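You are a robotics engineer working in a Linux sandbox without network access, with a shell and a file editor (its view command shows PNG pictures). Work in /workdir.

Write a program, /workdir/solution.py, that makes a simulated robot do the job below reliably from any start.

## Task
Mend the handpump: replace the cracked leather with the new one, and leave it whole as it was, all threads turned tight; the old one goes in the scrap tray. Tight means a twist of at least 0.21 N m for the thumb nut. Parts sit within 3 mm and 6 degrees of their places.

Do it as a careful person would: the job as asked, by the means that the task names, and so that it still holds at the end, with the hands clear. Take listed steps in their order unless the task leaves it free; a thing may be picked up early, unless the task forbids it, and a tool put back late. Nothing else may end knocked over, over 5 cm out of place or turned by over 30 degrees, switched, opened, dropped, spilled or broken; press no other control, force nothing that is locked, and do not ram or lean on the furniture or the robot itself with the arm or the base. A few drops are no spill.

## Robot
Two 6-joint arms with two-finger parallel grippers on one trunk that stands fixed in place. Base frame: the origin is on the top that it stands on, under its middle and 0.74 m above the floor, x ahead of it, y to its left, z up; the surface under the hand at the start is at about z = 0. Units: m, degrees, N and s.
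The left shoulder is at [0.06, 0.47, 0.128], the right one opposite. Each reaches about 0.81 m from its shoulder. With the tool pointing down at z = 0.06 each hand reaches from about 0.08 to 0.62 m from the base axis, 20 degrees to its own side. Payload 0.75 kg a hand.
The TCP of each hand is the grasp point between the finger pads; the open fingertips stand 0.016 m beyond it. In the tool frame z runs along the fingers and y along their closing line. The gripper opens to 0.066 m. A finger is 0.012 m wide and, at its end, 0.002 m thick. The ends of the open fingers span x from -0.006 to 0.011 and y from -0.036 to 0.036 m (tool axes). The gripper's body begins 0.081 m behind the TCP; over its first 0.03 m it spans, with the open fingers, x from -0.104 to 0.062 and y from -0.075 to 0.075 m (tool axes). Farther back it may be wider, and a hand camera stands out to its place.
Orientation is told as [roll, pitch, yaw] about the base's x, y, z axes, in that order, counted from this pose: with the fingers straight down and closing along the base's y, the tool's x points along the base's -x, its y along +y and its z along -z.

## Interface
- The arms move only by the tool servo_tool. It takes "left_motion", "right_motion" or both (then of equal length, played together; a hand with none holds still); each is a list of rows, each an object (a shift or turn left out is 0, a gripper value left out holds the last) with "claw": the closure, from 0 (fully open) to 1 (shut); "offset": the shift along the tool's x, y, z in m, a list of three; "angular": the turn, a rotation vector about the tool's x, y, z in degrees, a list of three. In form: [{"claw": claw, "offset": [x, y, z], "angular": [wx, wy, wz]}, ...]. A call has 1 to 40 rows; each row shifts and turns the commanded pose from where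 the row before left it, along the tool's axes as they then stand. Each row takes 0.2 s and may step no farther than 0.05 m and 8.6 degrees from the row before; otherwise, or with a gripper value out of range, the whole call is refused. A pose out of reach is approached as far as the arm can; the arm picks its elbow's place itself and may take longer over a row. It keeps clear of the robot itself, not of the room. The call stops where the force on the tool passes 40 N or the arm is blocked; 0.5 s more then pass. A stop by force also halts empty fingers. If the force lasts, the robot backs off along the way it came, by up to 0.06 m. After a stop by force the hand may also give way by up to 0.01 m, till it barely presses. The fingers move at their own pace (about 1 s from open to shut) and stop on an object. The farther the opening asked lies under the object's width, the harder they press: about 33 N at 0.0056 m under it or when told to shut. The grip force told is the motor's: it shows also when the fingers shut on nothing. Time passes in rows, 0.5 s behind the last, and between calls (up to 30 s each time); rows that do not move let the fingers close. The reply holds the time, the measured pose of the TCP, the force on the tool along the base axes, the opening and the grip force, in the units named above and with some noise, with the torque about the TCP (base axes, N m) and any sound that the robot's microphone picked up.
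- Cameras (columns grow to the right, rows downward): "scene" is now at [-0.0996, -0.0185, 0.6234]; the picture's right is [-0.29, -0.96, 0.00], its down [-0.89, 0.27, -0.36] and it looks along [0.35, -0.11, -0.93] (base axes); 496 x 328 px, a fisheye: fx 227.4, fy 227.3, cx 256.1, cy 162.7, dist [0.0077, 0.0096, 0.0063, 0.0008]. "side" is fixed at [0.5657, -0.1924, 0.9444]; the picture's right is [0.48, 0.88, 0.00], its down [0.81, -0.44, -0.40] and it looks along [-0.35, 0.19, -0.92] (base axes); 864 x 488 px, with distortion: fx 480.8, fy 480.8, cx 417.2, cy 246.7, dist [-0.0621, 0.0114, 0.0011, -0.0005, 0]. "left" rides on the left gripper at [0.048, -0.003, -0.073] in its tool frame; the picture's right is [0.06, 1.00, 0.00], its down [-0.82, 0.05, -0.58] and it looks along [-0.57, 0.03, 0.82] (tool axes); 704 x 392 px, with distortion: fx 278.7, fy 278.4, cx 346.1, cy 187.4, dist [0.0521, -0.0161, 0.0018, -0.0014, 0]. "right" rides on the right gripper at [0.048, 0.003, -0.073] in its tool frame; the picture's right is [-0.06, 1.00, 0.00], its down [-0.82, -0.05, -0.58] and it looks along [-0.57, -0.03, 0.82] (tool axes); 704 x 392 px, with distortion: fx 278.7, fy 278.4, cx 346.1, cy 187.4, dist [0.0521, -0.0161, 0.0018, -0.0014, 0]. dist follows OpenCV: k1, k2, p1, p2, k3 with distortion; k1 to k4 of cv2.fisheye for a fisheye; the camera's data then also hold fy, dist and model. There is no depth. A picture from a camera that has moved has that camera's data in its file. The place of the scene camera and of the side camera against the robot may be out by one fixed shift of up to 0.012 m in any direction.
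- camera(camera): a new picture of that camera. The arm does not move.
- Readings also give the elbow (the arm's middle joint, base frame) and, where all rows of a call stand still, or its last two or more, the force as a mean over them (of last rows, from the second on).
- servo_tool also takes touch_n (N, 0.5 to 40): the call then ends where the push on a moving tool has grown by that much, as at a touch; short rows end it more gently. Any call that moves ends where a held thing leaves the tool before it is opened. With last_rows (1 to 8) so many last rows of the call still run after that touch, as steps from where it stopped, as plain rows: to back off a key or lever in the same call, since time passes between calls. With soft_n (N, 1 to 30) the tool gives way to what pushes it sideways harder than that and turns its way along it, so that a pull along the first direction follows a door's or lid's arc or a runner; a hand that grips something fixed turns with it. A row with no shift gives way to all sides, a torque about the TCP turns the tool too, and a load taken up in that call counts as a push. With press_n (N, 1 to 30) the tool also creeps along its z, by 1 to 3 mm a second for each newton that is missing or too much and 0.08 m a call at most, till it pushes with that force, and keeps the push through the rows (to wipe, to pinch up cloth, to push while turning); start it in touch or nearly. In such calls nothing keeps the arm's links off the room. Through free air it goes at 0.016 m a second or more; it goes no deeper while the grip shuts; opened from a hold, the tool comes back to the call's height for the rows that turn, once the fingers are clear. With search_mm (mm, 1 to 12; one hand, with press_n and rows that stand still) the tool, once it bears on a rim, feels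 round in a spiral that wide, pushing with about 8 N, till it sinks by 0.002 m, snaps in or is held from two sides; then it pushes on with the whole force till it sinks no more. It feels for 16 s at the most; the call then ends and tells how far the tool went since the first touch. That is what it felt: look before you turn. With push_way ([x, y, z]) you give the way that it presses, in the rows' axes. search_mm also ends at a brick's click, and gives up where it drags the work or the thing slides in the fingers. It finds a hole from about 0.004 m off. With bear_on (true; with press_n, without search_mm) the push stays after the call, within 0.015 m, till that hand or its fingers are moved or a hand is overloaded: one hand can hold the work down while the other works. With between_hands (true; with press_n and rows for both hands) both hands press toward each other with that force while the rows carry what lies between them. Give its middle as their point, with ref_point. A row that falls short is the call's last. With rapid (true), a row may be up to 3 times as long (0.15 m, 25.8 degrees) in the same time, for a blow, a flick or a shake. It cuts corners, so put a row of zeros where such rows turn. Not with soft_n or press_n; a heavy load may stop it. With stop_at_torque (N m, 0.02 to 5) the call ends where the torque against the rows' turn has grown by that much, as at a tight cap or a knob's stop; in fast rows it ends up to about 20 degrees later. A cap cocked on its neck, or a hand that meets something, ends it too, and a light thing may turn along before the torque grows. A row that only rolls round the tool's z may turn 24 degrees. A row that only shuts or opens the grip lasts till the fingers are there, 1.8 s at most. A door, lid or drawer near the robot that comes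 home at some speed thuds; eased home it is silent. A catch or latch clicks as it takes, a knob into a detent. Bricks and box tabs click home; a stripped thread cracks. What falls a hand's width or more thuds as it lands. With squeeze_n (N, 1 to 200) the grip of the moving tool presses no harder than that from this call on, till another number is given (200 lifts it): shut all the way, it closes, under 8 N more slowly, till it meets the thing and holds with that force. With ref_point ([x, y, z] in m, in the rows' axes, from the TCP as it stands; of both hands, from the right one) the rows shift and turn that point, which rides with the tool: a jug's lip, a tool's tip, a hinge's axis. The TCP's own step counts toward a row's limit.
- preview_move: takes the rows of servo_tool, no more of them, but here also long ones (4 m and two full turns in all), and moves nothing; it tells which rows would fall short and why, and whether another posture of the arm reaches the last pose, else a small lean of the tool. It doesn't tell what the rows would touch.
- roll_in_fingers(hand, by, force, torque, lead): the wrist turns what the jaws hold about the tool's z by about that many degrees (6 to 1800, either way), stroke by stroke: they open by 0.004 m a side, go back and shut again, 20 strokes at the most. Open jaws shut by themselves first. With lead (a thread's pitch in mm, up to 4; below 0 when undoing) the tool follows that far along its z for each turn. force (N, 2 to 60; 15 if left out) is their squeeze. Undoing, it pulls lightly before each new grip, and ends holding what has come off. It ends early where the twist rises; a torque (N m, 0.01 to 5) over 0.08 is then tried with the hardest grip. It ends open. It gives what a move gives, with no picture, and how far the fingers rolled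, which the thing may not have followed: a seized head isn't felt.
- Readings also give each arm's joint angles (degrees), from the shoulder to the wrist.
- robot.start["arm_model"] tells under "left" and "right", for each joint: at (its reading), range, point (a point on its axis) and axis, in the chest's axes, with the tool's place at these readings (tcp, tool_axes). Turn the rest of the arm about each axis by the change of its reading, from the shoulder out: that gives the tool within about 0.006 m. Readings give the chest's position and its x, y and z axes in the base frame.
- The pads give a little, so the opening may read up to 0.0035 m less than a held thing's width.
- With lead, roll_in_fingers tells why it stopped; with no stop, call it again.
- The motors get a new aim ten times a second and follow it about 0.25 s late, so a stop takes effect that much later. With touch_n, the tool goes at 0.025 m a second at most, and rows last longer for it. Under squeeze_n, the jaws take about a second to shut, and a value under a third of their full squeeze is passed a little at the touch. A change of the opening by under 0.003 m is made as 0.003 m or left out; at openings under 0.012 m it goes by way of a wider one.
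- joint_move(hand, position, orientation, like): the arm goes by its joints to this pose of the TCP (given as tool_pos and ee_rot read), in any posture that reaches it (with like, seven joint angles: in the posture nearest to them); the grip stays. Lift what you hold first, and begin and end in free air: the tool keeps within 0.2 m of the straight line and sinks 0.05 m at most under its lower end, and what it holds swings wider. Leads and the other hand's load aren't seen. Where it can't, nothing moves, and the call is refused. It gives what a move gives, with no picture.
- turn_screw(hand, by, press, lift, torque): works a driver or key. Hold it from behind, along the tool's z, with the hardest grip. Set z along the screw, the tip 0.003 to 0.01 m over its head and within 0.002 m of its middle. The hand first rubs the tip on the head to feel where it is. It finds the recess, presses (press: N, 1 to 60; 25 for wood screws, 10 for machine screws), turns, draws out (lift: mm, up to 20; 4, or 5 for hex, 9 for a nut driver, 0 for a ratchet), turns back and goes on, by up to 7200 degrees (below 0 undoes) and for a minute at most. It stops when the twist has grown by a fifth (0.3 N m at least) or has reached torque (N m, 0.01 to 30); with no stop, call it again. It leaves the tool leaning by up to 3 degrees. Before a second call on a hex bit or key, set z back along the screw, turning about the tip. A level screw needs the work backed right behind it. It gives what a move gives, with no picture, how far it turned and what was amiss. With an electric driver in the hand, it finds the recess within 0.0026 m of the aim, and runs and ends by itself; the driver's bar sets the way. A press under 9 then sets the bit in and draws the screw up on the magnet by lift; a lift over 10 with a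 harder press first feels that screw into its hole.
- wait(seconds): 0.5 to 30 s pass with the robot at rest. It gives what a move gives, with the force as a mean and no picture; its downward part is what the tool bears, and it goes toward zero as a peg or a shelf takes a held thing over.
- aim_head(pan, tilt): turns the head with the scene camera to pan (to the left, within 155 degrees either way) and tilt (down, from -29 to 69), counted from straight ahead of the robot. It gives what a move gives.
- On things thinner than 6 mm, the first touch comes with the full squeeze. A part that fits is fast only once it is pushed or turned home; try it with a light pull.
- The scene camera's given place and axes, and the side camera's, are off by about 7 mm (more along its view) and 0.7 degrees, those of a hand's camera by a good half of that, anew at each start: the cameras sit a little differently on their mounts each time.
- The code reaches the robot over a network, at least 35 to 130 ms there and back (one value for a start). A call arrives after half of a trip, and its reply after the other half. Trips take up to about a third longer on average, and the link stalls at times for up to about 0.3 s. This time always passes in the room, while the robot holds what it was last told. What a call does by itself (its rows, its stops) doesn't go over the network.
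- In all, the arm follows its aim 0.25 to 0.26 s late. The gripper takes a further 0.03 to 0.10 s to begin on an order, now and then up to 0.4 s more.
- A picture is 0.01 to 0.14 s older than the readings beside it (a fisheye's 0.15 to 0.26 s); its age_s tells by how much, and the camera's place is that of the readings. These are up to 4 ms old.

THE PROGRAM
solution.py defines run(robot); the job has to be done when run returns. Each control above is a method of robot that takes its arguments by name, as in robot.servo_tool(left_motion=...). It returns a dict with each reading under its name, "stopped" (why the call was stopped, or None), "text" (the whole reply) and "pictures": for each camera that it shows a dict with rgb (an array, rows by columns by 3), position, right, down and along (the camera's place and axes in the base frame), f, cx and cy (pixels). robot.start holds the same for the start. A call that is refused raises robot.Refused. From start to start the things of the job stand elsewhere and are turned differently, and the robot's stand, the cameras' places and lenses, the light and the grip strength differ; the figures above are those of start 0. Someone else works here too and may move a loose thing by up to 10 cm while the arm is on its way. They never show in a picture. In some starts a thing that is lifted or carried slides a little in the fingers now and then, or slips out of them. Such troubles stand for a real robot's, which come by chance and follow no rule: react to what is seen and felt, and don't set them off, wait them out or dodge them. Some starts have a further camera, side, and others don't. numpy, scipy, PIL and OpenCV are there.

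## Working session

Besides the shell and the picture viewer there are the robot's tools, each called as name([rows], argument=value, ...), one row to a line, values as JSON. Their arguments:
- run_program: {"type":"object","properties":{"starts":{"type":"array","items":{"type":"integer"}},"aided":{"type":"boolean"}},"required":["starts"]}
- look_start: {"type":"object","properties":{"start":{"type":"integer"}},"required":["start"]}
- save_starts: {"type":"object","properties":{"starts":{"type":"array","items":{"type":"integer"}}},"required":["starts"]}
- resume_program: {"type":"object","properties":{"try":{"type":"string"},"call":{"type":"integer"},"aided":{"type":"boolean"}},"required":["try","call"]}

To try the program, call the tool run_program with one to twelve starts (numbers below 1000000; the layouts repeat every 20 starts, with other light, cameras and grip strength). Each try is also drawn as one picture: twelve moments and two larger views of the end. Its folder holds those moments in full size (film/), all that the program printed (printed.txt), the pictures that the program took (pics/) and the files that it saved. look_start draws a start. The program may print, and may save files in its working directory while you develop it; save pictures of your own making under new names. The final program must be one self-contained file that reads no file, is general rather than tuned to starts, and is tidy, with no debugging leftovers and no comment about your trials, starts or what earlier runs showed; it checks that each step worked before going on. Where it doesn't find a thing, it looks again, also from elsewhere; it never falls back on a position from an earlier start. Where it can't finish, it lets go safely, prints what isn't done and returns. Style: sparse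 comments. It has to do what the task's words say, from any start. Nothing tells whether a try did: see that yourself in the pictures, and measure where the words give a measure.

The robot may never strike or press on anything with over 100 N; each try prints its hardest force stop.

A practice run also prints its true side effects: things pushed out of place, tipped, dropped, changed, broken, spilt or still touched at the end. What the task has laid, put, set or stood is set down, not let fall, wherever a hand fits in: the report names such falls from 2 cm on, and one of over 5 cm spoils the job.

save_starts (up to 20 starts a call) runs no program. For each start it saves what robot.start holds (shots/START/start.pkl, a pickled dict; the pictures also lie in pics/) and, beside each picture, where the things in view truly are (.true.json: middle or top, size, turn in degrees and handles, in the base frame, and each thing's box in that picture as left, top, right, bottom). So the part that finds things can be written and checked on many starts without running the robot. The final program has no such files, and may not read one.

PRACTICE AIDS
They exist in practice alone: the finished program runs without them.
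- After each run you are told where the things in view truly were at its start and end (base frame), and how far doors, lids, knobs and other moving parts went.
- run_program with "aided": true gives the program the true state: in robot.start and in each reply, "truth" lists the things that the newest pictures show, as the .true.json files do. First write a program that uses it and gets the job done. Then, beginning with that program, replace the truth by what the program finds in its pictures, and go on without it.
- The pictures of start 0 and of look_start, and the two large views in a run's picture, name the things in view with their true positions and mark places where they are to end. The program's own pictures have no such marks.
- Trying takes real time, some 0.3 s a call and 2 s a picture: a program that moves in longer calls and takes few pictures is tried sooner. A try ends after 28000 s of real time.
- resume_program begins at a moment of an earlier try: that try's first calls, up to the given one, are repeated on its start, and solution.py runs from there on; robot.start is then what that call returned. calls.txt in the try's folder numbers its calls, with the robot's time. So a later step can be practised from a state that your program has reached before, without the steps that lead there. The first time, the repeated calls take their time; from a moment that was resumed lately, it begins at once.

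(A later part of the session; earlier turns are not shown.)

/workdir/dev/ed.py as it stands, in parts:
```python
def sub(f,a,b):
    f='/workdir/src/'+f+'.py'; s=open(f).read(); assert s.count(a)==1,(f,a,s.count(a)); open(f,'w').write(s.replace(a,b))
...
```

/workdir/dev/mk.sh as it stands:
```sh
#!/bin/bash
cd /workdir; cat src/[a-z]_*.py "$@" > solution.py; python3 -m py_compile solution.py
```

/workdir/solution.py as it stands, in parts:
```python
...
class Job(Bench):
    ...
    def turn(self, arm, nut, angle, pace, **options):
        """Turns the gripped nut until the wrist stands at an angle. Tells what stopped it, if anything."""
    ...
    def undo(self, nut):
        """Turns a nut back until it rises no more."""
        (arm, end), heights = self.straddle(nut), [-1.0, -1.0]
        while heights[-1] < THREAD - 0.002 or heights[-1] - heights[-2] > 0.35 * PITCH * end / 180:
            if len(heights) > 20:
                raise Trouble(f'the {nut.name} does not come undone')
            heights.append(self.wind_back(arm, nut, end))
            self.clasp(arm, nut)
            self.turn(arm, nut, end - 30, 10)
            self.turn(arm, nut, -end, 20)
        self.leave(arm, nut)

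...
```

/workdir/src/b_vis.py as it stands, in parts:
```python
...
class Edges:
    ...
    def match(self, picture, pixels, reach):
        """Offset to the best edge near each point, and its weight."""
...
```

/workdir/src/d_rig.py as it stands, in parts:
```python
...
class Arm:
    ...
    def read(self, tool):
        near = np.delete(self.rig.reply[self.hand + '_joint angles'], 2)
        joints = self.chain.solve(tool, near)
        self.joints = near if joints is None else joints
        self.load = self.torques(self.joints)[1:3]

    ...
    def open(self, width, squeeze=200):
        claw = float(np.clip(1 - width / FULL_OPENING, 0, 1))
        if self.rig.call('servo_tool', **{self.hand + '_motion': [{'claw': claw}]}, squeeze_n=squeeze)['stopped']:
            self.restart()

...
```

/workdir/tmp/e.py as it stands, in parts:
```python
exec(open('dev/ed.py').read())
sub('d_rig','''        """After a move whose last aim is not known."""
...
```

```bash
cd /workdir && cat src/f_bench.py
```

```text
# ---------------------------------------------------------------- looking and getting about

HEAD_VIEWS = (-12, 62), (15, 66), (-35, 55)


class Bench:
    def __init__(self, robot):
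        self.rig = Rig(robot)
        self.arms, self.overview = self.rig.arms, None
        self.base = Thing('pump', BASE, symmetric=False)
        self.barrel = Thing('barrel', barrel_shape(0), HANDLE, BARREL_SIDES, symmetric=False, weight=3.0)
        self.barrel.side_grip = TUBE
        self.nuts = [Thing(f'{side} thumb nut', NUT, KNURL, [X, X - 1.11 * Z]) for side in HANDS]
        self.weight = Thing('weight', WEIGHT, KNOB, [X + 0.41 * Z])
        self.cracked = Thing('cracked leather', leather_shape('cracked'), FLAT)
        self.leather = Thing('new leather', leather_shape('leather'), FLAT)
        self.pegs = Thing('peg board', PEG_BOARD, symmetric=False)
        self.tray = Thing('scrap tray', TRAY, symmetric=False)
        self.tray.points = skin(TRAY[1:])
        self.leaflet = Thing('leaflet', LEAFLET, symmetric=False)
        self.mug = Thing('mug', MUG)
        self.seats = {self.base: pose(), self.barrel: pose(BARREL_FOOT * Z), self.cracked: pose(SEAT_TOP * Z),
                      self.weight: pose((SEAT_TOP + LEATHER_HEIGHT) * Z),
                      **{nut: pose((*at, FLANGE_TOP)) for nut, at in zip(self.nuts, STUDS)}}
        for thing, seat in self.seats.items():
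            thing.frame, thing.seated, thing.lost = seat, True, False
        self.seats[self.leather] = self.seats[self.cracked]
        self.things = [*self.seats, self.pegs, self.tray, self.leaflet, self.mug]
        self.trunk, self.on_peg, self.stroke = skin(TRUNK), True, 0.0

    def standing(self, *but):
        return [thing for thing in self.things if not (thing.lost or thing.holder or thing in but)]

    def obstacles(self, *but):
        return np.vstack([apply(self.rig.base(), self.trunk)] + [apply(thing.frame, thing.points) for thing in self.standing(*but)])

    def bodies(self, camera, arm, *but):
        """What else there is before a camera: the things, the robot, and the fingers of the arm that bears it."""
        bodies = [(thing.solids, inv(camera) @ thing.frame) for thing in self.standing(*but)]
        if arm is None:
            return bodies + [(TRUNK, inv(camera) @ self.rig.base())]
        if arm.held and arm.held not in but:
            bodies.append((arm.held.solids, inv(arm.mount()) @ arm.held.frame))
        return bodies + [(finger_shape(arm.opening), inv(arm.mount()))]

    def fit(self, picture, camera, arm, thing, frame, cover):
        """Fits a thing near a pose, which for a held thing is in the tool's frame."""
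        others, outer = self.bodies(camera, arm, thing), inv(arm.mount() if thing.holder else camera)
        return Fit(picture, thing.solids, frame, cover, lambda at: outer @ at, lambda at: others)

    def guesses(self, thing):
        """Where a thing may be by now, ever farther off: poses with their covariances."""
        if thing.seated:
            return [(thing.resting(), cover) for cover in (spread((0.8, 0.8, 2), (0.7, 0.7, 1)), spread((2, 2, 5), 2))]
        if not thing.holder:
            play = 1 if (thing.foot < 0.005 and tilt(thing.frame) < 5) or thing is self.leather else 5
            return [(thing.resting(), cover) for cover in (spread((3, 3, 2), (0.7, 0.7, 2)), spread((10, 10, 3), (play, play, 8)))]
        slid = spread((4, 1, 4), (5, 12, 6))
        guesses = [(thing.frame, spread((1.5, 0.7, 1.5), (1.5, 3, 1.5))), (thing.frame, slid)]
        if thing is self.barrel and not thing.fallen:
            guesses += [(thing.frame @ pose((self.stroke - stroke) * Z), slid) for stroke in np.linspace(0, STROKE, 5)]
        return [(frame, hinged(cover, frame[:3, 3] - thing.grip.pad)) for frame, cover in guesses]

    def refit(self, picture, arm, thing):
        """Corrects a thing's pose from a hand's picture. Tells whether it shows there."""
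        best = None
        for frame, cover in self.guesses(thing):
            fit = self.fit(picture, arm.camera(), arm, thing, frame, cover)
            if best is None or fit.merit > best.merit:
                best = fit
            if best.merit > 0.62:
                break
        if best.merit < 0.28:
            return False
        thing.frame = best.frame
        if thing is self.barrel and thing.holder and not thing.fallen:
            self.set_stroke(apply(inv(thing.frame), thing.grip.pad)[2] - HANDLE_HEIGHT)
        return True

    def set_stroke(self, stroke):
        """Notes how far the plunger is drawn out of the barrel."""
        self.stroke = min(stroke, STROKE) if stroke > 0.004 else 0.0
        self.barrel.shape(barrel_shape(self.stroke))
        self.barrel.top_grip = HANDLE._replace(height=HANDLE_HEIGHT + self.stroke)

    def look(self, arm, *things):
        return self.study(arm.picture(), arm, *things)

    def study(self, picture, arm, *things):
        """Corrects the arm by the pump in its picture, then these things. Tells whether they all showed.

        With no things named, it tells whether the pump showed.
        """
        shown = {arm.held: self.refit(picture, arm, arm.held)} if arm.held else {}
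        fixed = [thing for thing in self.standing(*things) if thing.seated]
        solids = [solid for thing in fixed for solid in moved(thing.solids, thing.frame)]
        pump = self.rig.learn(arm.camera,
                              lambda frame, cover: Fit(picture, solids, frame, cover, inv, lambda at: self.bodies(at, arm, *fixed)),
                              lambda fit: fit.support > 0.45 and fit.count > 30 and fit.surprise < 7)
        return all([shown[thing] if thing in shown else self.refit(picture, arm, thing) for thing in things]) if things else pump

    def travel(self, arm, goal):
        """Goes through free air to these joint readings, with the other arm out of the way."""
        for other in self.arms:
            if other is not arm:
                self.park(other)
        if goal is None:
            raise Trouble(f'the {arm.hand} arm does not reach far enough')
        self.drive(arm, goal)

    def drive(self, arm, goal):
        space = Space(arm, self.obstacles(), arm.opening, arm.held)
        anchored = False
        for end, clear in space.route(goal):
            if not anchored and space.clearance(arm.joints) > 0.015:
                arm.anchor()
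                anchored = True
            way, pace = end - arm.joints, np.clip(800 * clear, 10, 30)
            count = int(max(norm(way * SWEEP) / pace, np.abs(way).sum() / 6)) + 1
            arm.follow([arm.joints + way * (k + 1) / count for k in range(count)])

    def park(self, arm):
        if np.abs(arm.joints - arm.home).max() > 5:
            self.drive(arm, arm.home)

    def vantages(self, arm, target, distance):
        """Joint readings from which the hand's camera sees a point, each from another side, the best first."""
        space, mount, options = Space(arm, self.obstacles(), FULL_OPENING, arm.held), arm.mount(), []
        sight = apply(mount, distance * unit(Z - 0.3 * Y + 0.65 * X * bool(arm.held)))
        for yaw, lean in itertools.product(range(0, 360, 20), (0, -10, 10, -20, 20, -35)):
            joints = arm.joints_for(pose(target, spin('z', yaw) @ spin('y', lean) @ DOWN) @ pose(-sight))
            if joints is not None and arm.chain.room(joints) > 10 and space.clearance(joints) > 0.035:
                options.append((abs(lean) + 0.1 * abs(joints[5] - arm.joints[5]), yaw, joints))
        taken = []
        for _, yaw, joints in sorted(options, key=lambda option: option[0]):
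            if all(abs(wrap(yaw - other)) > 50 for other in taken):
                taken.append(yaw)
                yield joints

    def nearest_arm(self, place):
        return min(self.arms, key=lambda arm: norm(apply(self.rig.base(), arm.chain.shoulder) - place))

    def head_picture(self, view):
        for arm in self.arms:
            self.park(arm)
        self.rig.call('aim_head', pan=view[0], tilt=view[1])
        self.rig.call('wait', seconds=0.6)
        return self.rig.picture('scene')

    def table_view(self, picture, known):
        base = self.rig.base()
        return TopView(picture, base @ picture.told, apply(base, 0.35 * X), 0.6, 0.006, known)

    def sightings(self, picture, thing, masked=True):
        """Likely poses of a thing in a picture from the head."""
        camera = self.rig.base() @ picture.told
        known = self.bodies(camera, None, thing)
        found = self.table_view(picture, known if masked else known[-1:]).find(thing.solids, thing.stances())
        return [self.fit(picture, camera, None, thing, frame, spread((6, 6, 1), (0.3, 0.3, 5))).frame
                for (score, frame), *_ in found if score > 0.62 and apply(inv(self.rig.base()), frame[:3, 3])[0] > 0.02]

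    def survey(self):
        """Finds the pump and the other things from the head, and sets each arm's errors by its own pictures."""
        self.rig.call('wait', seconds=1)
        for arm in self.arms:
            arm.anchor()
            arm.open(FULL_OPENING)
            self.sight_fingers(arm)
            arm.move(arm.frames(arm.home)[6], 0.025)
            self.sight_fingers(arm)
        parts = self.standing()
        whole = Thing('pump', [solid for thing in parts for solid in moved(thing.solids, thing.frame)], symmetric=False)
        for thing in parts:
            thing.lost = True
        for view in HEAD_VIEWS:
            picture = self.head_picture(view)
            found = self.sightings(picture, whole)
            if found:
                break
        else:
            raise Trouble('the pump was not found')
        self.rig.state[:3] = *found[0][:2, 3], heading(found[0][:, 0])
        for thing in parts:
            thing.lost = False
        for thing in (self.leaflet, self.tray, self.pegs, self.mug):
            for frame in self.sightings(picture, thing, thing is not self.leaflet)[:1]:
                thing.frame, thing.lost = frame, False
        self.overview = self.table_view(picture, self.bodies(self.rig.base() @ picture.told, None))
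        for arm in self.arms[::-1]:
            self.sight_pump(arm)

    def sight_fingers(self, arm):
        picture = arm.picture()
        self.rig.learn(arm.mount, lambda frame, cover: Fit(picture, finger_shape(arm.opening), frame, cover, inv, lambda at: []),
                       lambda fit: fit.support > 0.5)

    def sight_pump(self, arm):
        views = 0
        for distance in (0.29, 0.26, 0.33):
            for joints in itertools.islice(self.vantages(arm, 0.09 * Z, distance), 3):
                self.travel(arm, joints)
                views += self.look(arm)
                if views == 2:
                    return
        raise Trouble(f'the pump does not show from the {arm.hand} hand')

    def sight_barrel(self):
        """Measures how the barrel sits within the play that the studs leave it, so that it can steer the hands again."""
        barrel, arm = self.barrel, self.nearest_arm(0 * Z)
        cover, views = spread((1.2, 1.2, 0.05), (0.05, 0.05, 1.5)), 0
        barrel.frame = pose((*barrel.frame[:2, 3], BARREL_FOOT), upright(barrel.frame))
        for joints in itertools.chain(*(self.vantages(arm, 0.09 * Z, distance) for distance in (0.27, 0.31))):
            self.travel(arm, joints)
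            picture, flat = arm.picture(), barrel.frame
            if self.study(picture, arm, barrel):
                if barrel.frame[2, 3] > BARREL_FOOT + 0.002:
                    raise Trouble('the barrel is not down on its foot')
                fit = self.fit(picture, arm.camera(), arm, barrel, flat, cover)
                barrel.frame, cover, views = fit.frame, fit.cover + spread((0.2, 0.2, 0.01), 0.01), views + 1
                if views == 2:
                    return
        if not views:
            barrel.lost = True
            raise Trouble('the barrel is not seen on the pump')

    def candidates(self, picture, arm, thing, place):
        """Poses to try for a lost thing, with their covariances: under its last place, on the table, and on other things."""
        camera, last = arm.camera(), thing.resting()
        known = self.bodies(camera, arm, thing)
        for drop in np.arange(0, max(min(thing.foot, 0.08), 0) + 0.006, 0.012):
            yield shifted(last, -drop * Z), spread((3, 3, 5), (3, 3, 8))
        for poses in TopView(picture, camera, place, 0.18, 0.003, known).find(thing.solids, thing.stances()):
            for frame in (frame for score, frame in poses if score > max(0.55, poses[0][0] - 0.1)):
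                play = 9 if tilt(frame) > 5 else 1.5
                yield frame, hinged(spread((4, 4, 2), (play, play, 8)), -frame[:3, :3] @ thing.points.mean(0))
        for point in strays(picture, camera, known, thing.solids) if thing.grip and thing.symmetric else []:
            sight = camera[:3, 3] - point
            for stance in (stance for side in thing.stances() for stance in side[::2]):
                middle = apply(stance, thing.points)[:, 2].max() / 2
                yield shifted(stance, point + middle * (sight / sight[2] - Z)), spread((5, 5, 4), (8, 8, 10))

    def scan(self, thing, place, views):
        """Searches round a place from a hand, beginning on another side each time the thing was mistaken."""
        arm = self.nearest_arm(place)
        vantages = collections.deque(self.vantages(arm, place, 0.25 + thing.radius))
        vantages.rotate(-thing.mistakes)
        for joints in itertools.islice(vantages, views):
            self.travel(arm, joints)
            if not arm.held:
                arm.open(FULL_OPENING)
            picture = arm.picture()
            self.study(picture, arm)
            fits = [self.fit(picture, arm.camera(), arm, thing, *guess) for guess in self.candidates(picture, arm, thing, place)]
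            for fit in sorted(fits, key=lambda fit: -fit.merit * fit.count):
                if fit.merit > (0.36 if fit is fits[0] else 0.46) and self.rests(thing, fit.frame):
                    self.found(thing, fit.frame)
                    return True
        return False

    def rests(self, thing, frame):
        """Whether a thing at this pose would touch the table or something else."""
        points = apply(frame, thing.points)
        return min(points[:, 2].min(), cKDTree(self.obstacles(thing)).query(points)[0].min()) < 0.008

    def found(self, thing, frame):
        seat = self.seats.get(thing)
        thing.frame, thing.lost = frame, False
        thing.seated = seat is not None and norm(gap(frame, seat) / [0.004, 0.004, 0.012, 6, 6, np.inf]) < 1

    def seek(self, thing):
        """Finds a thing anew: from over its last place, then from the head, then from other sides."""
        if thing is self.leather and self.on_peg:
            self.seek(self.pegs)
            thing.frame = self.pegs.frame @ pose(PEG_SHOULDER * Z)
            thing.lost = not self.look(self.nearest_arm(thing.frame[:3, 3]), thing)
            self.on_peg = not thing.lost
            if self.on_peg:
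                return
        thing.lost, last = True, thing.frame[:3, 3].copy()
        if self.scan(thing, last, 1):
            return
        for view in HEAD_VIEWS:
            if any(self.scan(thing, frame[:3, 3], 2) for frame in self.sightings(self.head_picture(view), thing)):
                return
        if not self.scan(thing, last * [1, 1, 0], 6):
            raise Trouble(f'the {thing.name} was not found')
```

```bash
cd /workdir && cat src/a_base.py src/b_world.py dev/dbg.py dev/sum.py
```

```text
"""Mends the handpump: strips it, changes the leather and builds it up again.

The arms are soft and their readings are off, so every grip and every fit is steered by the hand's
camera: a solid model of the pump and its parts is fitted to the edges in the picture.
"""
import collections
import contextlib
import copy
import itertools

import cv2
import numpy as np
from scipy.sparse.csgraph import dijkstra
from scipy.spatial import cKDTree
from scipy.spatial.transform import Rotation

X, Y, Z = np.eye(3)
DOWN = np.diag([-1.0, 1.0, -1.0])
HANDS = ('left', 'right')


class Trouble(Exception):
    """A step that could not be done."""


# ---------------------------------------------------------------- poses (4 x 4, metres, degrees)

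def rot(vector):
    return Rotation.from_rotvec(np.radians(vector)).as_matrix()


def rotvec(matrix):
    return np.degrees(Rotation.from_matrix(matrix[:3, :3]).as_rotvec())


def pose(place=(0, 0, 0), turn=np.eye(3)):
    out = np.eye(4)
    out[:3, :3], out[:3, 3] = turn[:3, :3], place
    return out


def inv(frame):
    return pose(-frame[:3, :3].T @ frame[:3, 3], frame[:3, :3].T)


def apply(frame, points):
    return np.asarray(points, float) @ frame[:3, :3].T + frame[:3, 3]


def shifted(frame, shift):
    return pose(frame[:3, 3] + shift, frame)


def nudged(frame, step):
    """The frame shifted by step[:3] and turned about its own origin by step[3:], in the outer axes."""
    return pose(frame[:3, 3] + step[:3], rot(step[3:]) @ frame[:3, :3])


def gap(goal, frame):
    return np.r_[goal[:3, 3] - frame[:3, 3], rotvec(goal[:3, :3] @ frame[:3, :3].T)]


def norm(vector):
    return float(np.linalg.norm(vector))


def unit(vectors):
    return vectors / np.maximum(np.linalg.norm(vectors, axis=-1, keepdims=True), 1e-12)


def tilt(frame):
    return float(np.degrees(np.arccos(min(1.0, abs(frame[2, 2])))))


def turn_onto(vector, goal):
    """The least turn that brings a direction onto another."""
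    return Rotation.align_vectors([goal], [vector])[0].as_matrix()


def upright(frame):
    return pose(frame[:3, 3], turn_onto(frame[:3, 2], Z) @ frame[:3, :3])


def heading(vector):
    return float(np.degrees(np.arctan2(vector[1], vector[0])))


def wrap(angle):
    return (angle + 180) % 360 - 180


def spread(shift, turn):
    """Covariance of a pose from deviations in mm and degrees, each one number or three."""
    return np.diag(np.r_[np.ones(3) * shift / 1000, np.ones(3) * turn] ** 2)


def hinged(cover, lever):
    """The covariance of a pose that turns about another point, from which its origin lies at `lever`."""
    slope = np.eye(6)
    slope[:3, 3:] = np.radians(np.cross(np.eye(3), lever)).T
    return slope @ cover @ slope.T



# ---------------------------------------------------------------- shapes of the things
# The pump's frame: on the table under the valve's pin, x away from the spout, y along the studs.
# Each part's frame is the middle of its underside.

STUD_Y, STUD_TOP, PIN_TOP, SEAT_TOP, BARREL_FOOT, FLANGE_TOP = 0.064, 0.159, 0.064, 0.042, 0.030, 0.142
LEATHER_HEIGHT, NUT_HEIGHT, HANDLE_HEIGHT, PEG_SHOULDER, TRAY_FLOOR = 0.005, 0.016, 0.1397, 0.020, 0.004
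FLANGE_HEIGHT, THREAD, PITCH, STROKE, FINGERTIP, WALL_X = 0.1028, 0.008, 0.00125, 0.04, 0.0166, 0.39


def lozenge(middle, end):
    """Outline of a flange: a round middle and a round ear at each stud."""
    bend = np.arcsin((middle - end) / STUD_Y)
    arcs = [(middle, 0, -bend, bend), (end, STUD_Y, bend, np.pi - bend),
            (middle, 0, np.pi - bend, np.pi + bend), (end, -STUD_Y, np.pi + bend, 2 * np.pi - bend)]
    return np.array([(radius * np.cos(a), y + radius * np.sin(a))
                     for radius, y, first, last in arcs for a in np.linspace(first, last, 11 if y else 6)])


def disc(radius, z0, z1, colour, edges='tbs', at=(0, 0), **more):
    return Solid(circle(radius, *at, 36 if radius > 0.006 else 16), z0, z1, colour, edges, **more)


def dot(radius, z, colour, at=(0, 0)):
    return disc(radius, z, z + 1e-4, colour, 't', at)


def rod(radius, z0, z1, tip, colour, tip_colour, at=(0, 0)):
    return [disc(radius, z0, z1 - 0.002, colour, 's', at),
            disc(radius, z1 - 0.002, z1, tip_colour, 't', at, top=circle(tip, *at, 16))]


def level(height):
    """The frame for a solid that lies along x."""
    return pose(height * Z, rot(90 * Y))


def block(x0, x1, y, z0, z1):
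    return Solid(box(x0, x1, -y, y), z0, z1, 'finger', '')


def finger_shape(opening):
    solids = []
    for side in (-1, 1):
        def section(x0, x1, y0, y1):
            return box(x0, x1, *sorted((side * (opening / 2 + y0), side * (opening / 2 + y1))))
        waist = section(-0.0173, 0.0181, 0.0043, 0.0222)
        solids += [Solid(waist, -0.03, FINGERTIP, 'finger', 'ts', top=section(-0.0013, 0.0087, 0, 0.0018)),
                   Solid(section(-0.03, 0.026, 0.007, 0.03), -0.085, -0.03, 'finger', '', top=waist),
                   Solid(section(0.01, 0.032, 0.005, 0.028), -0.068, -0.05, 'finger', '')]
    return solids


def barrel_shape(stroke):
    return [disc(0.029, 0, FLANGE_HEIGHT, 'red', 's'),
            Solid(lozenge(0.0307, 0.0146), FLANGE_HEIGHT, 0.1114, 'red'),
            *(dot(0.0051, 0.1114, 'hole', at) for at in STUDS),
            disc(0.008, -0.058, -0.025, 'red', 's', frame=level(0.0836)),
            disc(0.008, 0, 0.023, 'red', '', frame=pose((-0.0665, 0, 0.062), rot(20 * Y))),
            disc(0.0095, 0.1114, 0.12, 'brass', ''),
            disc(0.003, 0.12, HANDLE_HEIGHT + stroke, 'steel', ''),
            disc(0.0091, -0.0315, 0.0315, 'wood', 's', frame=level(HANDLE_HEIGHT + stroke))]


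def leather_shape(colour):
    return [disc(0.022, 0, LEATHER_HEIGHT, colour, 't'), dot(0.0036, LEATHER_HEIGHT, 'bore')]


def moved(solids, frame):
    """The solids as they lie in the frame's outer frame."""
    out = [copy.copy(solid) for solid in solids]
    for solid in out:
        solid.low, solid.high = apply(frame, solid.low), apply(frame, solid.high)
        solid.along, solid.normals = solid.along @ frame[:3, :3].T, solid.normals @ frame[:3, :3].T
        solid.offsets = solid.offsets + solid.normals @ frame[:3, 3]
    return out


def skin(solids):
    """Points all over the solids' faces."""
    points = []
    for solid in solids:
        run = np.r_[0, np.cumsum(np.linalg.norm(solid.along, axis=1))]
        height = norm(solid.high[0] - solid.low[0])
        pitch = np.clip(run[-1] / 40, 0.003, 0.016)
        index = np.interp(np.arange(0, run[-1], pitch), run, np.arange(len(run)))
        rings = [solid.at(index, index * 0 + share) for share in np.linspace(0, 1, int(height / max(pitch, 0.006)) + 2)]
        middle = solid.high.mean(0)
        shares = np.arange(0, 1, max(pitch, 0.006) / np.linalg.norm(solid.high - middle, axis=1).max())
        points += rings + [middle + (rings[-1] - middle) * share for share in shares]
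    points = np.vstack(points)
    return points[np.unique(np.round(points / 0.003), axis=0, return_index=True)[1]]


STUDS = (0, STUD_Y), (0, -STUD_Y)
BARREL_SIDES = [(x, side * y, z) for x, y, z in ((-0.79, 0.47, 0.39), (-0.6, 0.73, -0.33), (0.97, 0.24, -0.03)) for side in (-1, 1)]
BASE = [Solid(box(-0.0797, 0.0596, -0.1096, 0.1096), 0.001, 0.0172, 'wood'),
        Solid([(-0.0748, 0), (-0.0627, -0.0095), (-0.0627, 0.0095)], 0.0172, 0.0173, 'paint', 't'),
        Solid(lozenge(0.0398, 0.0148), 0.019, 0.0292, 'iron'),
        disc(0.036, 0.0292, 0.034, 'iron', ''),
        disc(0.017, 0.0292, SEAT_TOP, 'brass', 't', side='shade'),
        *(dot(0.0033, SEAT_TOP, 'bore', apply(pose(turn=rot((30 + 60 * k) * Z)), 0.0095 * X)[:2]) for k in range(6)),
        *rod(0.0028, SEAT_TOP, PIN_TOP, 0.0017, 'knurl', 'brass'),
        *(solid for at in STUDS for solid in rod(0.0037, 0.0292, STUD_TOP, 0.0029, 'steel', 'thread', at))]
NUT = [disc(0.0083, 0, 0.006, 'shade', ''), disc(0.0148, 0.006, NUT_HEIGHT, 'brass', 'ts', side='knurl'),
       dot(0.0043, NUT_HEIGHT, 'bore')]
WEIGHT = [disc(0.016, 0, 0.007, 'brass', 't', side='shade'), disc(0.009, 0.007, 0.024, 'brass', 'ts', side='knurl'),
          dot(0.0034, 0.024, 'bore')]
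PEG_BOARD = [Solid(box(-0.03, 0.03, -0.028, 0.028), 0, 0.0084, 'wood'), disc(0.008, 0.0084, PEG_SHOULDER, 'wood', ''),
             disc(0.003, PEG_SHOULDER, 0.024, 'wood', '')]
TRAY = [Solid(box(-0.051, 0.051, -0.04, 0.04), 0, TRAY_FLOOR, 'tin', 't'),
        *(Solid(box(-length, length, width - 0.0025, width), 0, 0.025, 'tin', 't', frame=pose(turn=rot(angle * Z)))
          for length, width, angles in ((0.05, 0.044, (0, 180)), (0.039, 0.0547, (90, 270))) for angle in angles)]
LEAFLET = [Solid(box(-0.095, 0.096, -0.211, 0.211), 0, 0.262, 'paper', top=box(0.056, 0.058, -0.211, 0.211))]
MUG = [disc(0.04, 0, 0.086, 'paper', 'ts')]
HAND = [block(-0.03, 0.032, 0.076, -0.125, -0.079), block(-0.065, -0.03, 0.02, -0.135, -0.095),
        block(-0.11, -0.055, 0.023, -0.14, -0.09), block(-0.03, 0.04, 0.035, -0.225, -0.125),
        block(0.03, 0.064, 0.018, -0.09, -0.057), block(-0.034, -0.03, 0.04, -0.135, -0.093)]
FOREARM = [block(-0.04, 0.04, 0.04, -0.03, 0.32)]
TRUNK = [disc(0.045, 0, 0.03, 'finger'), disc(0.025, 0, 0.4, 'finger', top=circle(0.025, -0.08)),
         *(disc(radius, 0, 0.11, 'finger', at=(x, y)) for radius, x in ((0.11, 0.06), (0.09, -0.08)) for y in (-0.47, 0.47))]


# ======== dev only
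import pickle, time, os, traceback
np.set_printoptions(precision=2, suppress=True, linewidth=220)
LOG, TRACE, JOB, DEPTH, LOG0 = [], [], [], [0], []
def mm(g): return (np.asarray(g) * ([1e3, 1e3, 1e3, 1, 1, 1] if len(g) == 6 else 1e3)).round(1)
def note(*a): TRACE.append('#%d %s%s' % (len(LOG), ' ' * DEPTH[0], ' '.join(map(str, a))))
_call = Rig.call
def call(self, name, **kw):
    r = _call(self, name, **kw)
    LOG.append((name, kw, {k: ({c: {a: b for a, b in p.items() if a != 'rgb'} for c, p in v.items()} if k == 'pictures' else v) for k, v in r.items()}))
    if 'text' in r and name != 'camera':
        ex = [l for l in r['text'].split('\n') if not any(l.startswith(k) for k in ('clock', 'left_', 'right_', 'chest', 'head', 'left joints allow', 'right joints allow', 'stops so far'))]
        if ex or r['stopped']: note('!!', name, ' | '.join(ex)[:400])
    return r
Rig.call = call
def truth(name):
    for n, kw, r in LOG[::-1][:3]:
        if r.get('truth'):
            c = [t['centre'] for t in LOG0[0] if 'plunger' in t['name']][0]
            return ' '.join('T%s%s' % (tuple(int(round(x)) for x in 1e3 * np.r_[np.subtract(t['centre'], c)[:2], t['foot_top_z'][0]]), t['tilt'] or '') for t in r['truth'] if name.replace('left ', '').replace('right ', '') in t['name'] and 'foot_top_z' in t)
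def brief(a): return getattr(a, 'name', None) or getattr(a, 'hand', None) or (mm(a[:3, 3]) if getattr(a, 'shape', 0) == (4, 4) else a if isinstance(a, (int, float, str)) else getattr(a, '__name__', ''))
def wrapm(cls, name, after=None, before=True):
    f = getattr(cls, name)
    def g(self, *a, **k):
        n = len(LOG)
        if before: note(name, *map(brief, a), 't=%.0f' % JOB[0].rig.reply['clock']); DEPTH[0] += 1
        try: r = f(self, *a, **k)
        except Trouble as e:
            if before: note('TROUBLE', e)
            raise
        finally: DEPTH[0] -= before
        if after: after(self, r, len(LOG) - n, *a, **k)
        return r
    setattr(cls, name, g)
def st(arm):
    r = arm.rig.reply
    return 'F%s T%s w%.1f g%.0f' % (r[arm.hand + '_wrist_force'], r[arm.hand + '_ft_torque'], arm.opening * 1e3, r[arm.hand + '_grasp_force'])
for n in ('survey', 'seek', 'scan', 'take', 'put', 'carry', 'undo', 'run_down', 'tighten', 'sight_barrel'):
    if hasattr(Job, n): wrapm(Job, n)
wrapm(Job, 'plan', lambda s, r, n, *a: note('plan', brief(a[1]), r and (r[0].hand, 'lean %.0f' % np.degrees(np.arccos(np.clip(-r[1][2, 2], -1, 1))), mm(r[2][:3, 3]))), False)
wrapm(Bench, 'drive', lambda s, r, n, arm, goal: note('drive', arm.hand, n, mm(arm.tool()[:3, 3]), 'miss', mm(gap(arm.frames(goal)[6], arm.tool())[:3]), 'q', arm.joints.round(), 'bias', arm.bias[1:5].round(2), 'drag', arm.drag[1:3].round(2)), False)
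wrapm(Arm, 'settle', lambda s, r, n, goal, *a, point=(0, 0, 0), **k: note('settle', n, mm(gap(goal @ pose(point), s.tool() @ pose(point)))), False)
wrapm(Arm, 'open', lambda s, r, n, w, *a: note('open', w, st(s)), False)
wrapm(Arm, 'twist', lambda s, r, n, w, *a, **k: note('twist %.0f -> %.1f aim %.1f' % (w, s.joints[5] * s.chain.sense, s.aim[5] * s.chain.sense), st(s), r), False)
wrapm(Arm, 'feel_in', lambda s, r, n: note('feel_in at', mm(s.held.pose[:3, 3]), st(s)), False)
wrapm(Arm, 'dip', lambda s, r, n, d: note('dip', n, 'at', mm(s.held.pose[:3, 3]), st(s)), False)
_push, _move = Arm.push, Arm.move
def push(self, goal, *a, **k):
    rows = []
    def move(s, g, *a, **k):
        r = _move(s, g, *a, **k); e = gap(g, s.tool()) * 1e3
        rows.append('%.1f/%.1f/%.1f/%.0f' % ((s.tool()[2, 3] - goal[2, 3]) * 1e3, -e[2], norm(e[:2]), s.force)); return r
    Arm.move = move
    try: return _push(self, goal, *a, **k)
    finally: Arm.move = _move; note('push h/lag/side/F', *rows)
Arm.push = push
_fit, _learn, _look = Bench.fit, Rig.learn, Bench.study
def fit(self, picture, camera, arm, thing, frame, cover):
    f = _fit(self, picture, camera, arm, thing, frame, cover)
    p = arm.tool() @ f.frame if thing.holder else f.frame
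    note(' fit', thing.name, 's%.2f n%d u%.1f' % (f.support, f.count, f.surprise), 'd', mm(gap(f.frame, frame)), 'at', mm(p[:3, 3]), 'tilt %.1f' % tilt(p), truth(thing.name) or '')
    return f
def learn(self, predict, fit_with, accept):
    def fw(*a):
        f = fit_with(*a); note(' learn', predict.__name__, 's%.2f n%d u%.1f' % (f.support, f.count, f.surprise), mm(gap(f.frame, f.start)), '' if accept(f) else 'NO'); return f
    return _learn(self, predict, fw, accept)
def look(self, picture, arm, *things):
    r = _look(self, picture, arm, *things)
    LOG[-1][2]['dev'] = dict(hand=arm.hand, cam=arm.camera(), mount=arm.mount(), opening=arm.opening, base=self.rig.base(), things=[(t.name, t.pose, t.lost, t.seated, bool(t.holder)) for t in self.things])
    return r
Bench.fit, Rig.learn, Bench.study = fit, learn, look
_init = Job.__init__
def init(self, robot): JOB.append(self); LOG0.append(robot.start.get('truth')); _init(self, robot)
Job.__init__ = init
_run = run
def run(robot):
    try: _run(robot)
    except Exception: note(traceback.format_exc().replace("\n", " | ")[-600:]); print(traceback.format_exc()[-700:])
    finally:
        open('trace.txt', 'w').write('\n'.join(TRACE) + '\n'); pickle.dump(LOG, open('log.pkl', 'wb'))
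        print('calls', len(LOG), 'pictures', sum(n == 'camera' for n, _, _ in LOG), 'cpu %.0f' % time.process_time())
import sys,re,glob
for pat in sys.argv[1:]:
  for d in sorted(glob.glob(f'/workdir/runs/{pat}*/')):
    T=open(d+'trace.txt').read().split('\n'); out=[]; cur=None; seen=set(); extra=[]
    for l in T:
        m=re.match(r'#(\d+) +(\S+) ?(.*)',l)
        if not m: continue
        n,k,r=m.groups()
        if k=='TROUBLE' and n not in seen: seen.add(n); extra.append(f'#{n} {r[4:44]}')
        if k=='feel_in': extra.append(f'#{n} feel '+re.sub(r' +',' ',r.split('F')[0][3:]).strip())
        if k=='tighten': cur=[r[0].upper()+'#'+n]; out.append(cur)
        elif k in('undo','carry','run_down'): cur=None
        elif k=='twist' and cur is not None:
            a=float(r.split()[2]); t=float(re.search(r'T\[.*?, .*?, (.*?)\]',r).group(1)); g=float(re.search(r' g(-?\d+)',r).group(1))
            if g>10: cur.append((a,t))
    print(d.split('/')[-2],'|'.join(extra))
    print('    ',' '.join('%s:%.0f°,%s'%(c[0],sum(max(b[0]-a[0],0) for a,b in zip(c[1:],c[2:])),'/'.join('%.0f'%(100*t) for a,t in c[1:][-4:-1])) for c in out))
```

```bash
cd /workdir && cat dev/tr.sh; W=170 dev/tr.sh 034_start206 300 362 'learn|drive' | cut -c1-190
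```

```text
#!/bin/bash
# tr.sh RUN FROM TO [grep -v pattern]
awk -v a=$2 -v b=$3 '{n=substr($1,2)+0; if(n>=a&&n<=b) print}' /workdir/runs/$1*/trace.txt | grep -Ev "${4:-^$}" | sed -E 's/\[ +/[/g; s/ +\]/]/g; s/([0-9.]) +/\1 /g; s/\. / /g; s/\.\]/]/g; s/, None\)/)/g' | cut -c1-${W:-200}
#300 settle 4 [-0.4 0.2 -0.7 0.1 -0 -0.1]
#301 fit right thumb nut s0.66 n68 u0.5 d [-0 -0.1 0.9 0 -0 -0] at [-0.7 -64.3 147.7] tilt 0.0 
#301 settle 0 [-0.5 0.1 0.1 0.1 0 0]
#302 open 0 F[9.1, 14.1, 10.3] T[-0.19, 0.24, 0.02] w28.1 g33
#303 open 0.046 F[-7.0, -10.5, -4.6] T[0.16, -0.03, 0.0] w46.2 g0
#315 settle 12 [-0.5 0.7 1.8 0.3 -0.1 0.1]
#316 open 0 F[9.9, 15.3, 3.5] T[-0.16, 0.15, 0.0] w28.5 g33
#317 twist 92 -> 92.9 aim 92.0 F[-4.7, -9.3, -15.6] T[0.14, -0.07, -0.07] w28.1 g33 None
#318 twist -122 -> -121.2 aim -122.0 F[2.4, 4.9, -0.3] T[0.1, -0.1, 0.0] w28.1 g33 None
#319 open 0.046 F[0.8, 1.4, -2.1] T[0.12, -0.08, 0.01] w46.2 g0
#319 settle 0 [0.5 0.9 -0.5 0.1 0 -0]
#320 twist 122 -> 122.0 aim 122.0 F[3.1, 4.3, -0.3] T[0.11, -0.06, 0.01] w46.2 g0 None
#320 settle 0 [0.5 0.9 -1 0 0.1 -0]
#321 fit right thumb nut s0.67 n70 u0.6 d [-0.3 -0.1 1 0.1 -0 0] at [-1 -64.5 148.8] tilt 0.1 
#323 settle 2 [0.1 0.4 0.7 0.2 0 -0.1]
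#324 open 0 F[2.3, 1.2, -0.4] T[-0.04, 0.1, 0.01] w28.1 g33
#325 twist 92 -> 93.1 aim 92.0 F[-6.0, -8.6, -5.9] T[0.18, -0.02, 0.02] w28.1 g33 None
#326 twist -122 -> -120.7 aim -122.0 F[-5.1, -6.1, -5.2] T[0.1, -0.1, 0.0] w28.1 g33 None
#327 open 0.046 F[0.3, 1.6, 0.5] T[-0.17, 0.03, -0.07] w46.2 g0
#332 settle 5 [0.5 0.9 1.4 0.4 -0.1 0.2]
#333 twist 122 -> 122.0 aim 122.0 F[-2.1, -0.6, -0.8] T[-0.03, 0.01, -0.03] w46.2 g0 None
#338 settle 5 [0.6 0.4 -1.4 0.1 -0 0.1]
#339 fit right thumb nut s0.66 n67 u0.4 d [0.2 0.3 -0.2 -0.1 0.1 -0] at [-0.8 -64.2 148.6] tilt 0.1 
#344 settle 5 [-0.2 -0.2 1.5 0.2 0.3 -0.1]
#345 open 0 F[3.2, 3.4, 1.0] T[-0.09, 0.41, -0.01] w28.1 g33
#346 twist 92 -> 93.9 aim 92.0 F[6.4, 12.5, 9.4] T[-0.31, 0.38, -0.22] w28.1 g32 None
#347 !! servo_tool stopped in row 5 (right hand): the force on the tool passed its limit at 42 N (the readings are from after the stop); the commanded pose is now the mea
#347 twist -122 -> 46.2 aim 45.8 F[-1.2, 3.5, 4.8] T[-0.14, 0.13, -0.03] w0.0 g26 stopped in row 5 (right hand): the force on the tool passed its limit at 42 N (the readi
#349 open 0.066 F[4.8, 7.9, 4.2] T[-0.13, 0.16, -0.01] w65.5 g0
#349 TROUBLE the fingers lost the right thumb nut
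#350 undo right thumb nut t=524
#351 open 0.046 F[3.6, 6.3, -1.2] T[0.06, -0.06, 0.0] w45.5 g0
#353 fit right thumb nut s0.67 n53 u0.2 d [-0.1 -0.1 -0.2 0 -0 0] at [-0.9 -64.2 148.5] tilt 0.0 
#357 settle 4 [-0 0.5 -1.3 0.2 0.4 0]
#359 settle 2 [-0.9 0.9 -1.9 0.3 0 0.3]
#360 open 0.046 F[-4.6, -7.6, -4.8] T[0.15, -0.09, 0.0] w45.5 g0
```

```bash
cd /workdir && cat > tmp/undo.py <<'EOF'
import sys,re,glob,numpy as np
rows=[]
for d in sorted(glob.glob('/workdir/runs/0[23]*/')):
    try: T=open(d+'trace.txt').read().split('\n')
    except: continue
    mode=None; h=None; prev=None; first=False
    for l in T:
        m=re.match(r'#(\d+) +(\S+) ?(.*)',l)
        if not m: continue
        n,k,r=m.groups()
        if k in('undo','carry','run_down','tighten'): mode=k
        if mode!='undo': continue
        if k=='fit' and 'nut' in r:
            h=float(re.search(r'at \[(.*?)\]',r).group(1).split()[2])-142
        if k=='twist':
            g=float(re.search(r' g(-?\d+)',r).group(1)); t=float(re.search(r'T\[.*?, .*?, (.*?)\]',r).group(1)); a=float(r.split()[0])
            F=[float(x) for x in re.search(r'F\[(.*?)\]',r).group(1).split(',')]
            if g>10 and a>0: prev=(t,np.hypot(F[0],F[1]))
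            elif g>10 and prev: rows.append((d.split('/')[-2],int(n),h,prev[0],prev[1],t,'stopped' in r or float(re.search(r' w([\d.]+)',r).group(1))<22)); prev=None
print(len(rows))
hi=[r for r in rows if r[2]>3]
print(len(hi),np.percentile([r[3] for r in hi],[0,1,5,50,95,100]),np.percentile([r[5] for r in hi],[0,1,5,50,95,100]))
for r in hi:
    if r[6] or r[3]<-0.13 or r[5]<-0.15: print(r[0],r[1],'h%.1f T1 %.2f F %.0f T2 %.2f'%r[2:6],r[6])
EOF
python3 tmp/undo.py
```

```text
690
433 [-0.49 -0.09 -0.08 -0.03  0.02  0.05] [-0.11 -0.08 -0.06 -0.02  0.03  0.06]
029_start125 167 h7.2 T1 -0.49 F 5 T2 0.02 True
034_start206 347 h6.6 T1 -0.22 F 14 T2 -0.03 True
```

```bash
cd /workdir && cat dev/ed.py && python3 - <<'EOF'
exec(open('dev/ed.py').read())
sub('g_job','''        """Turns a nut back until it rises no more."""''','''        """Turns a nut back until it rises no more. One that binds high on its stud is gripped anew."""''')
sub('g_job','''            self.turn(arm, nut, -end, 20)
        self.leave''','''            if heights[-1] < 0.003 or abs(arm.torque) < 0.15:
                self.turn(arm, nut, -end, 20)
        self.leave''')
EOF
dev/mk.sh dev/dbg.py && grep -n "abs(arm.torque)" solution.py
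```

```text
def sub(f,a,b):
    f='/workdir/src/'+f+'.py'; s=open(f).read(); assert s.count(a)==1,(f,a,s.count(a)); open(f,'w').write(s.replace(a,b))
def between(f,a,z,b):
    """replace from a up to (not including) z; z None = end"""
    f='/workdir/src/'+f+'.py'; s=open(f).read(); assert s.count(a)==1,(f,a,s.count(a)); i=s.index(a); j=len(s) if z is None else s.index(z,i+1); open(f,'w').write(s[:i]+b+s[j:])
1797:            if heights[-1] < 0.003 or abs(arm.torque) < 0.15:
```

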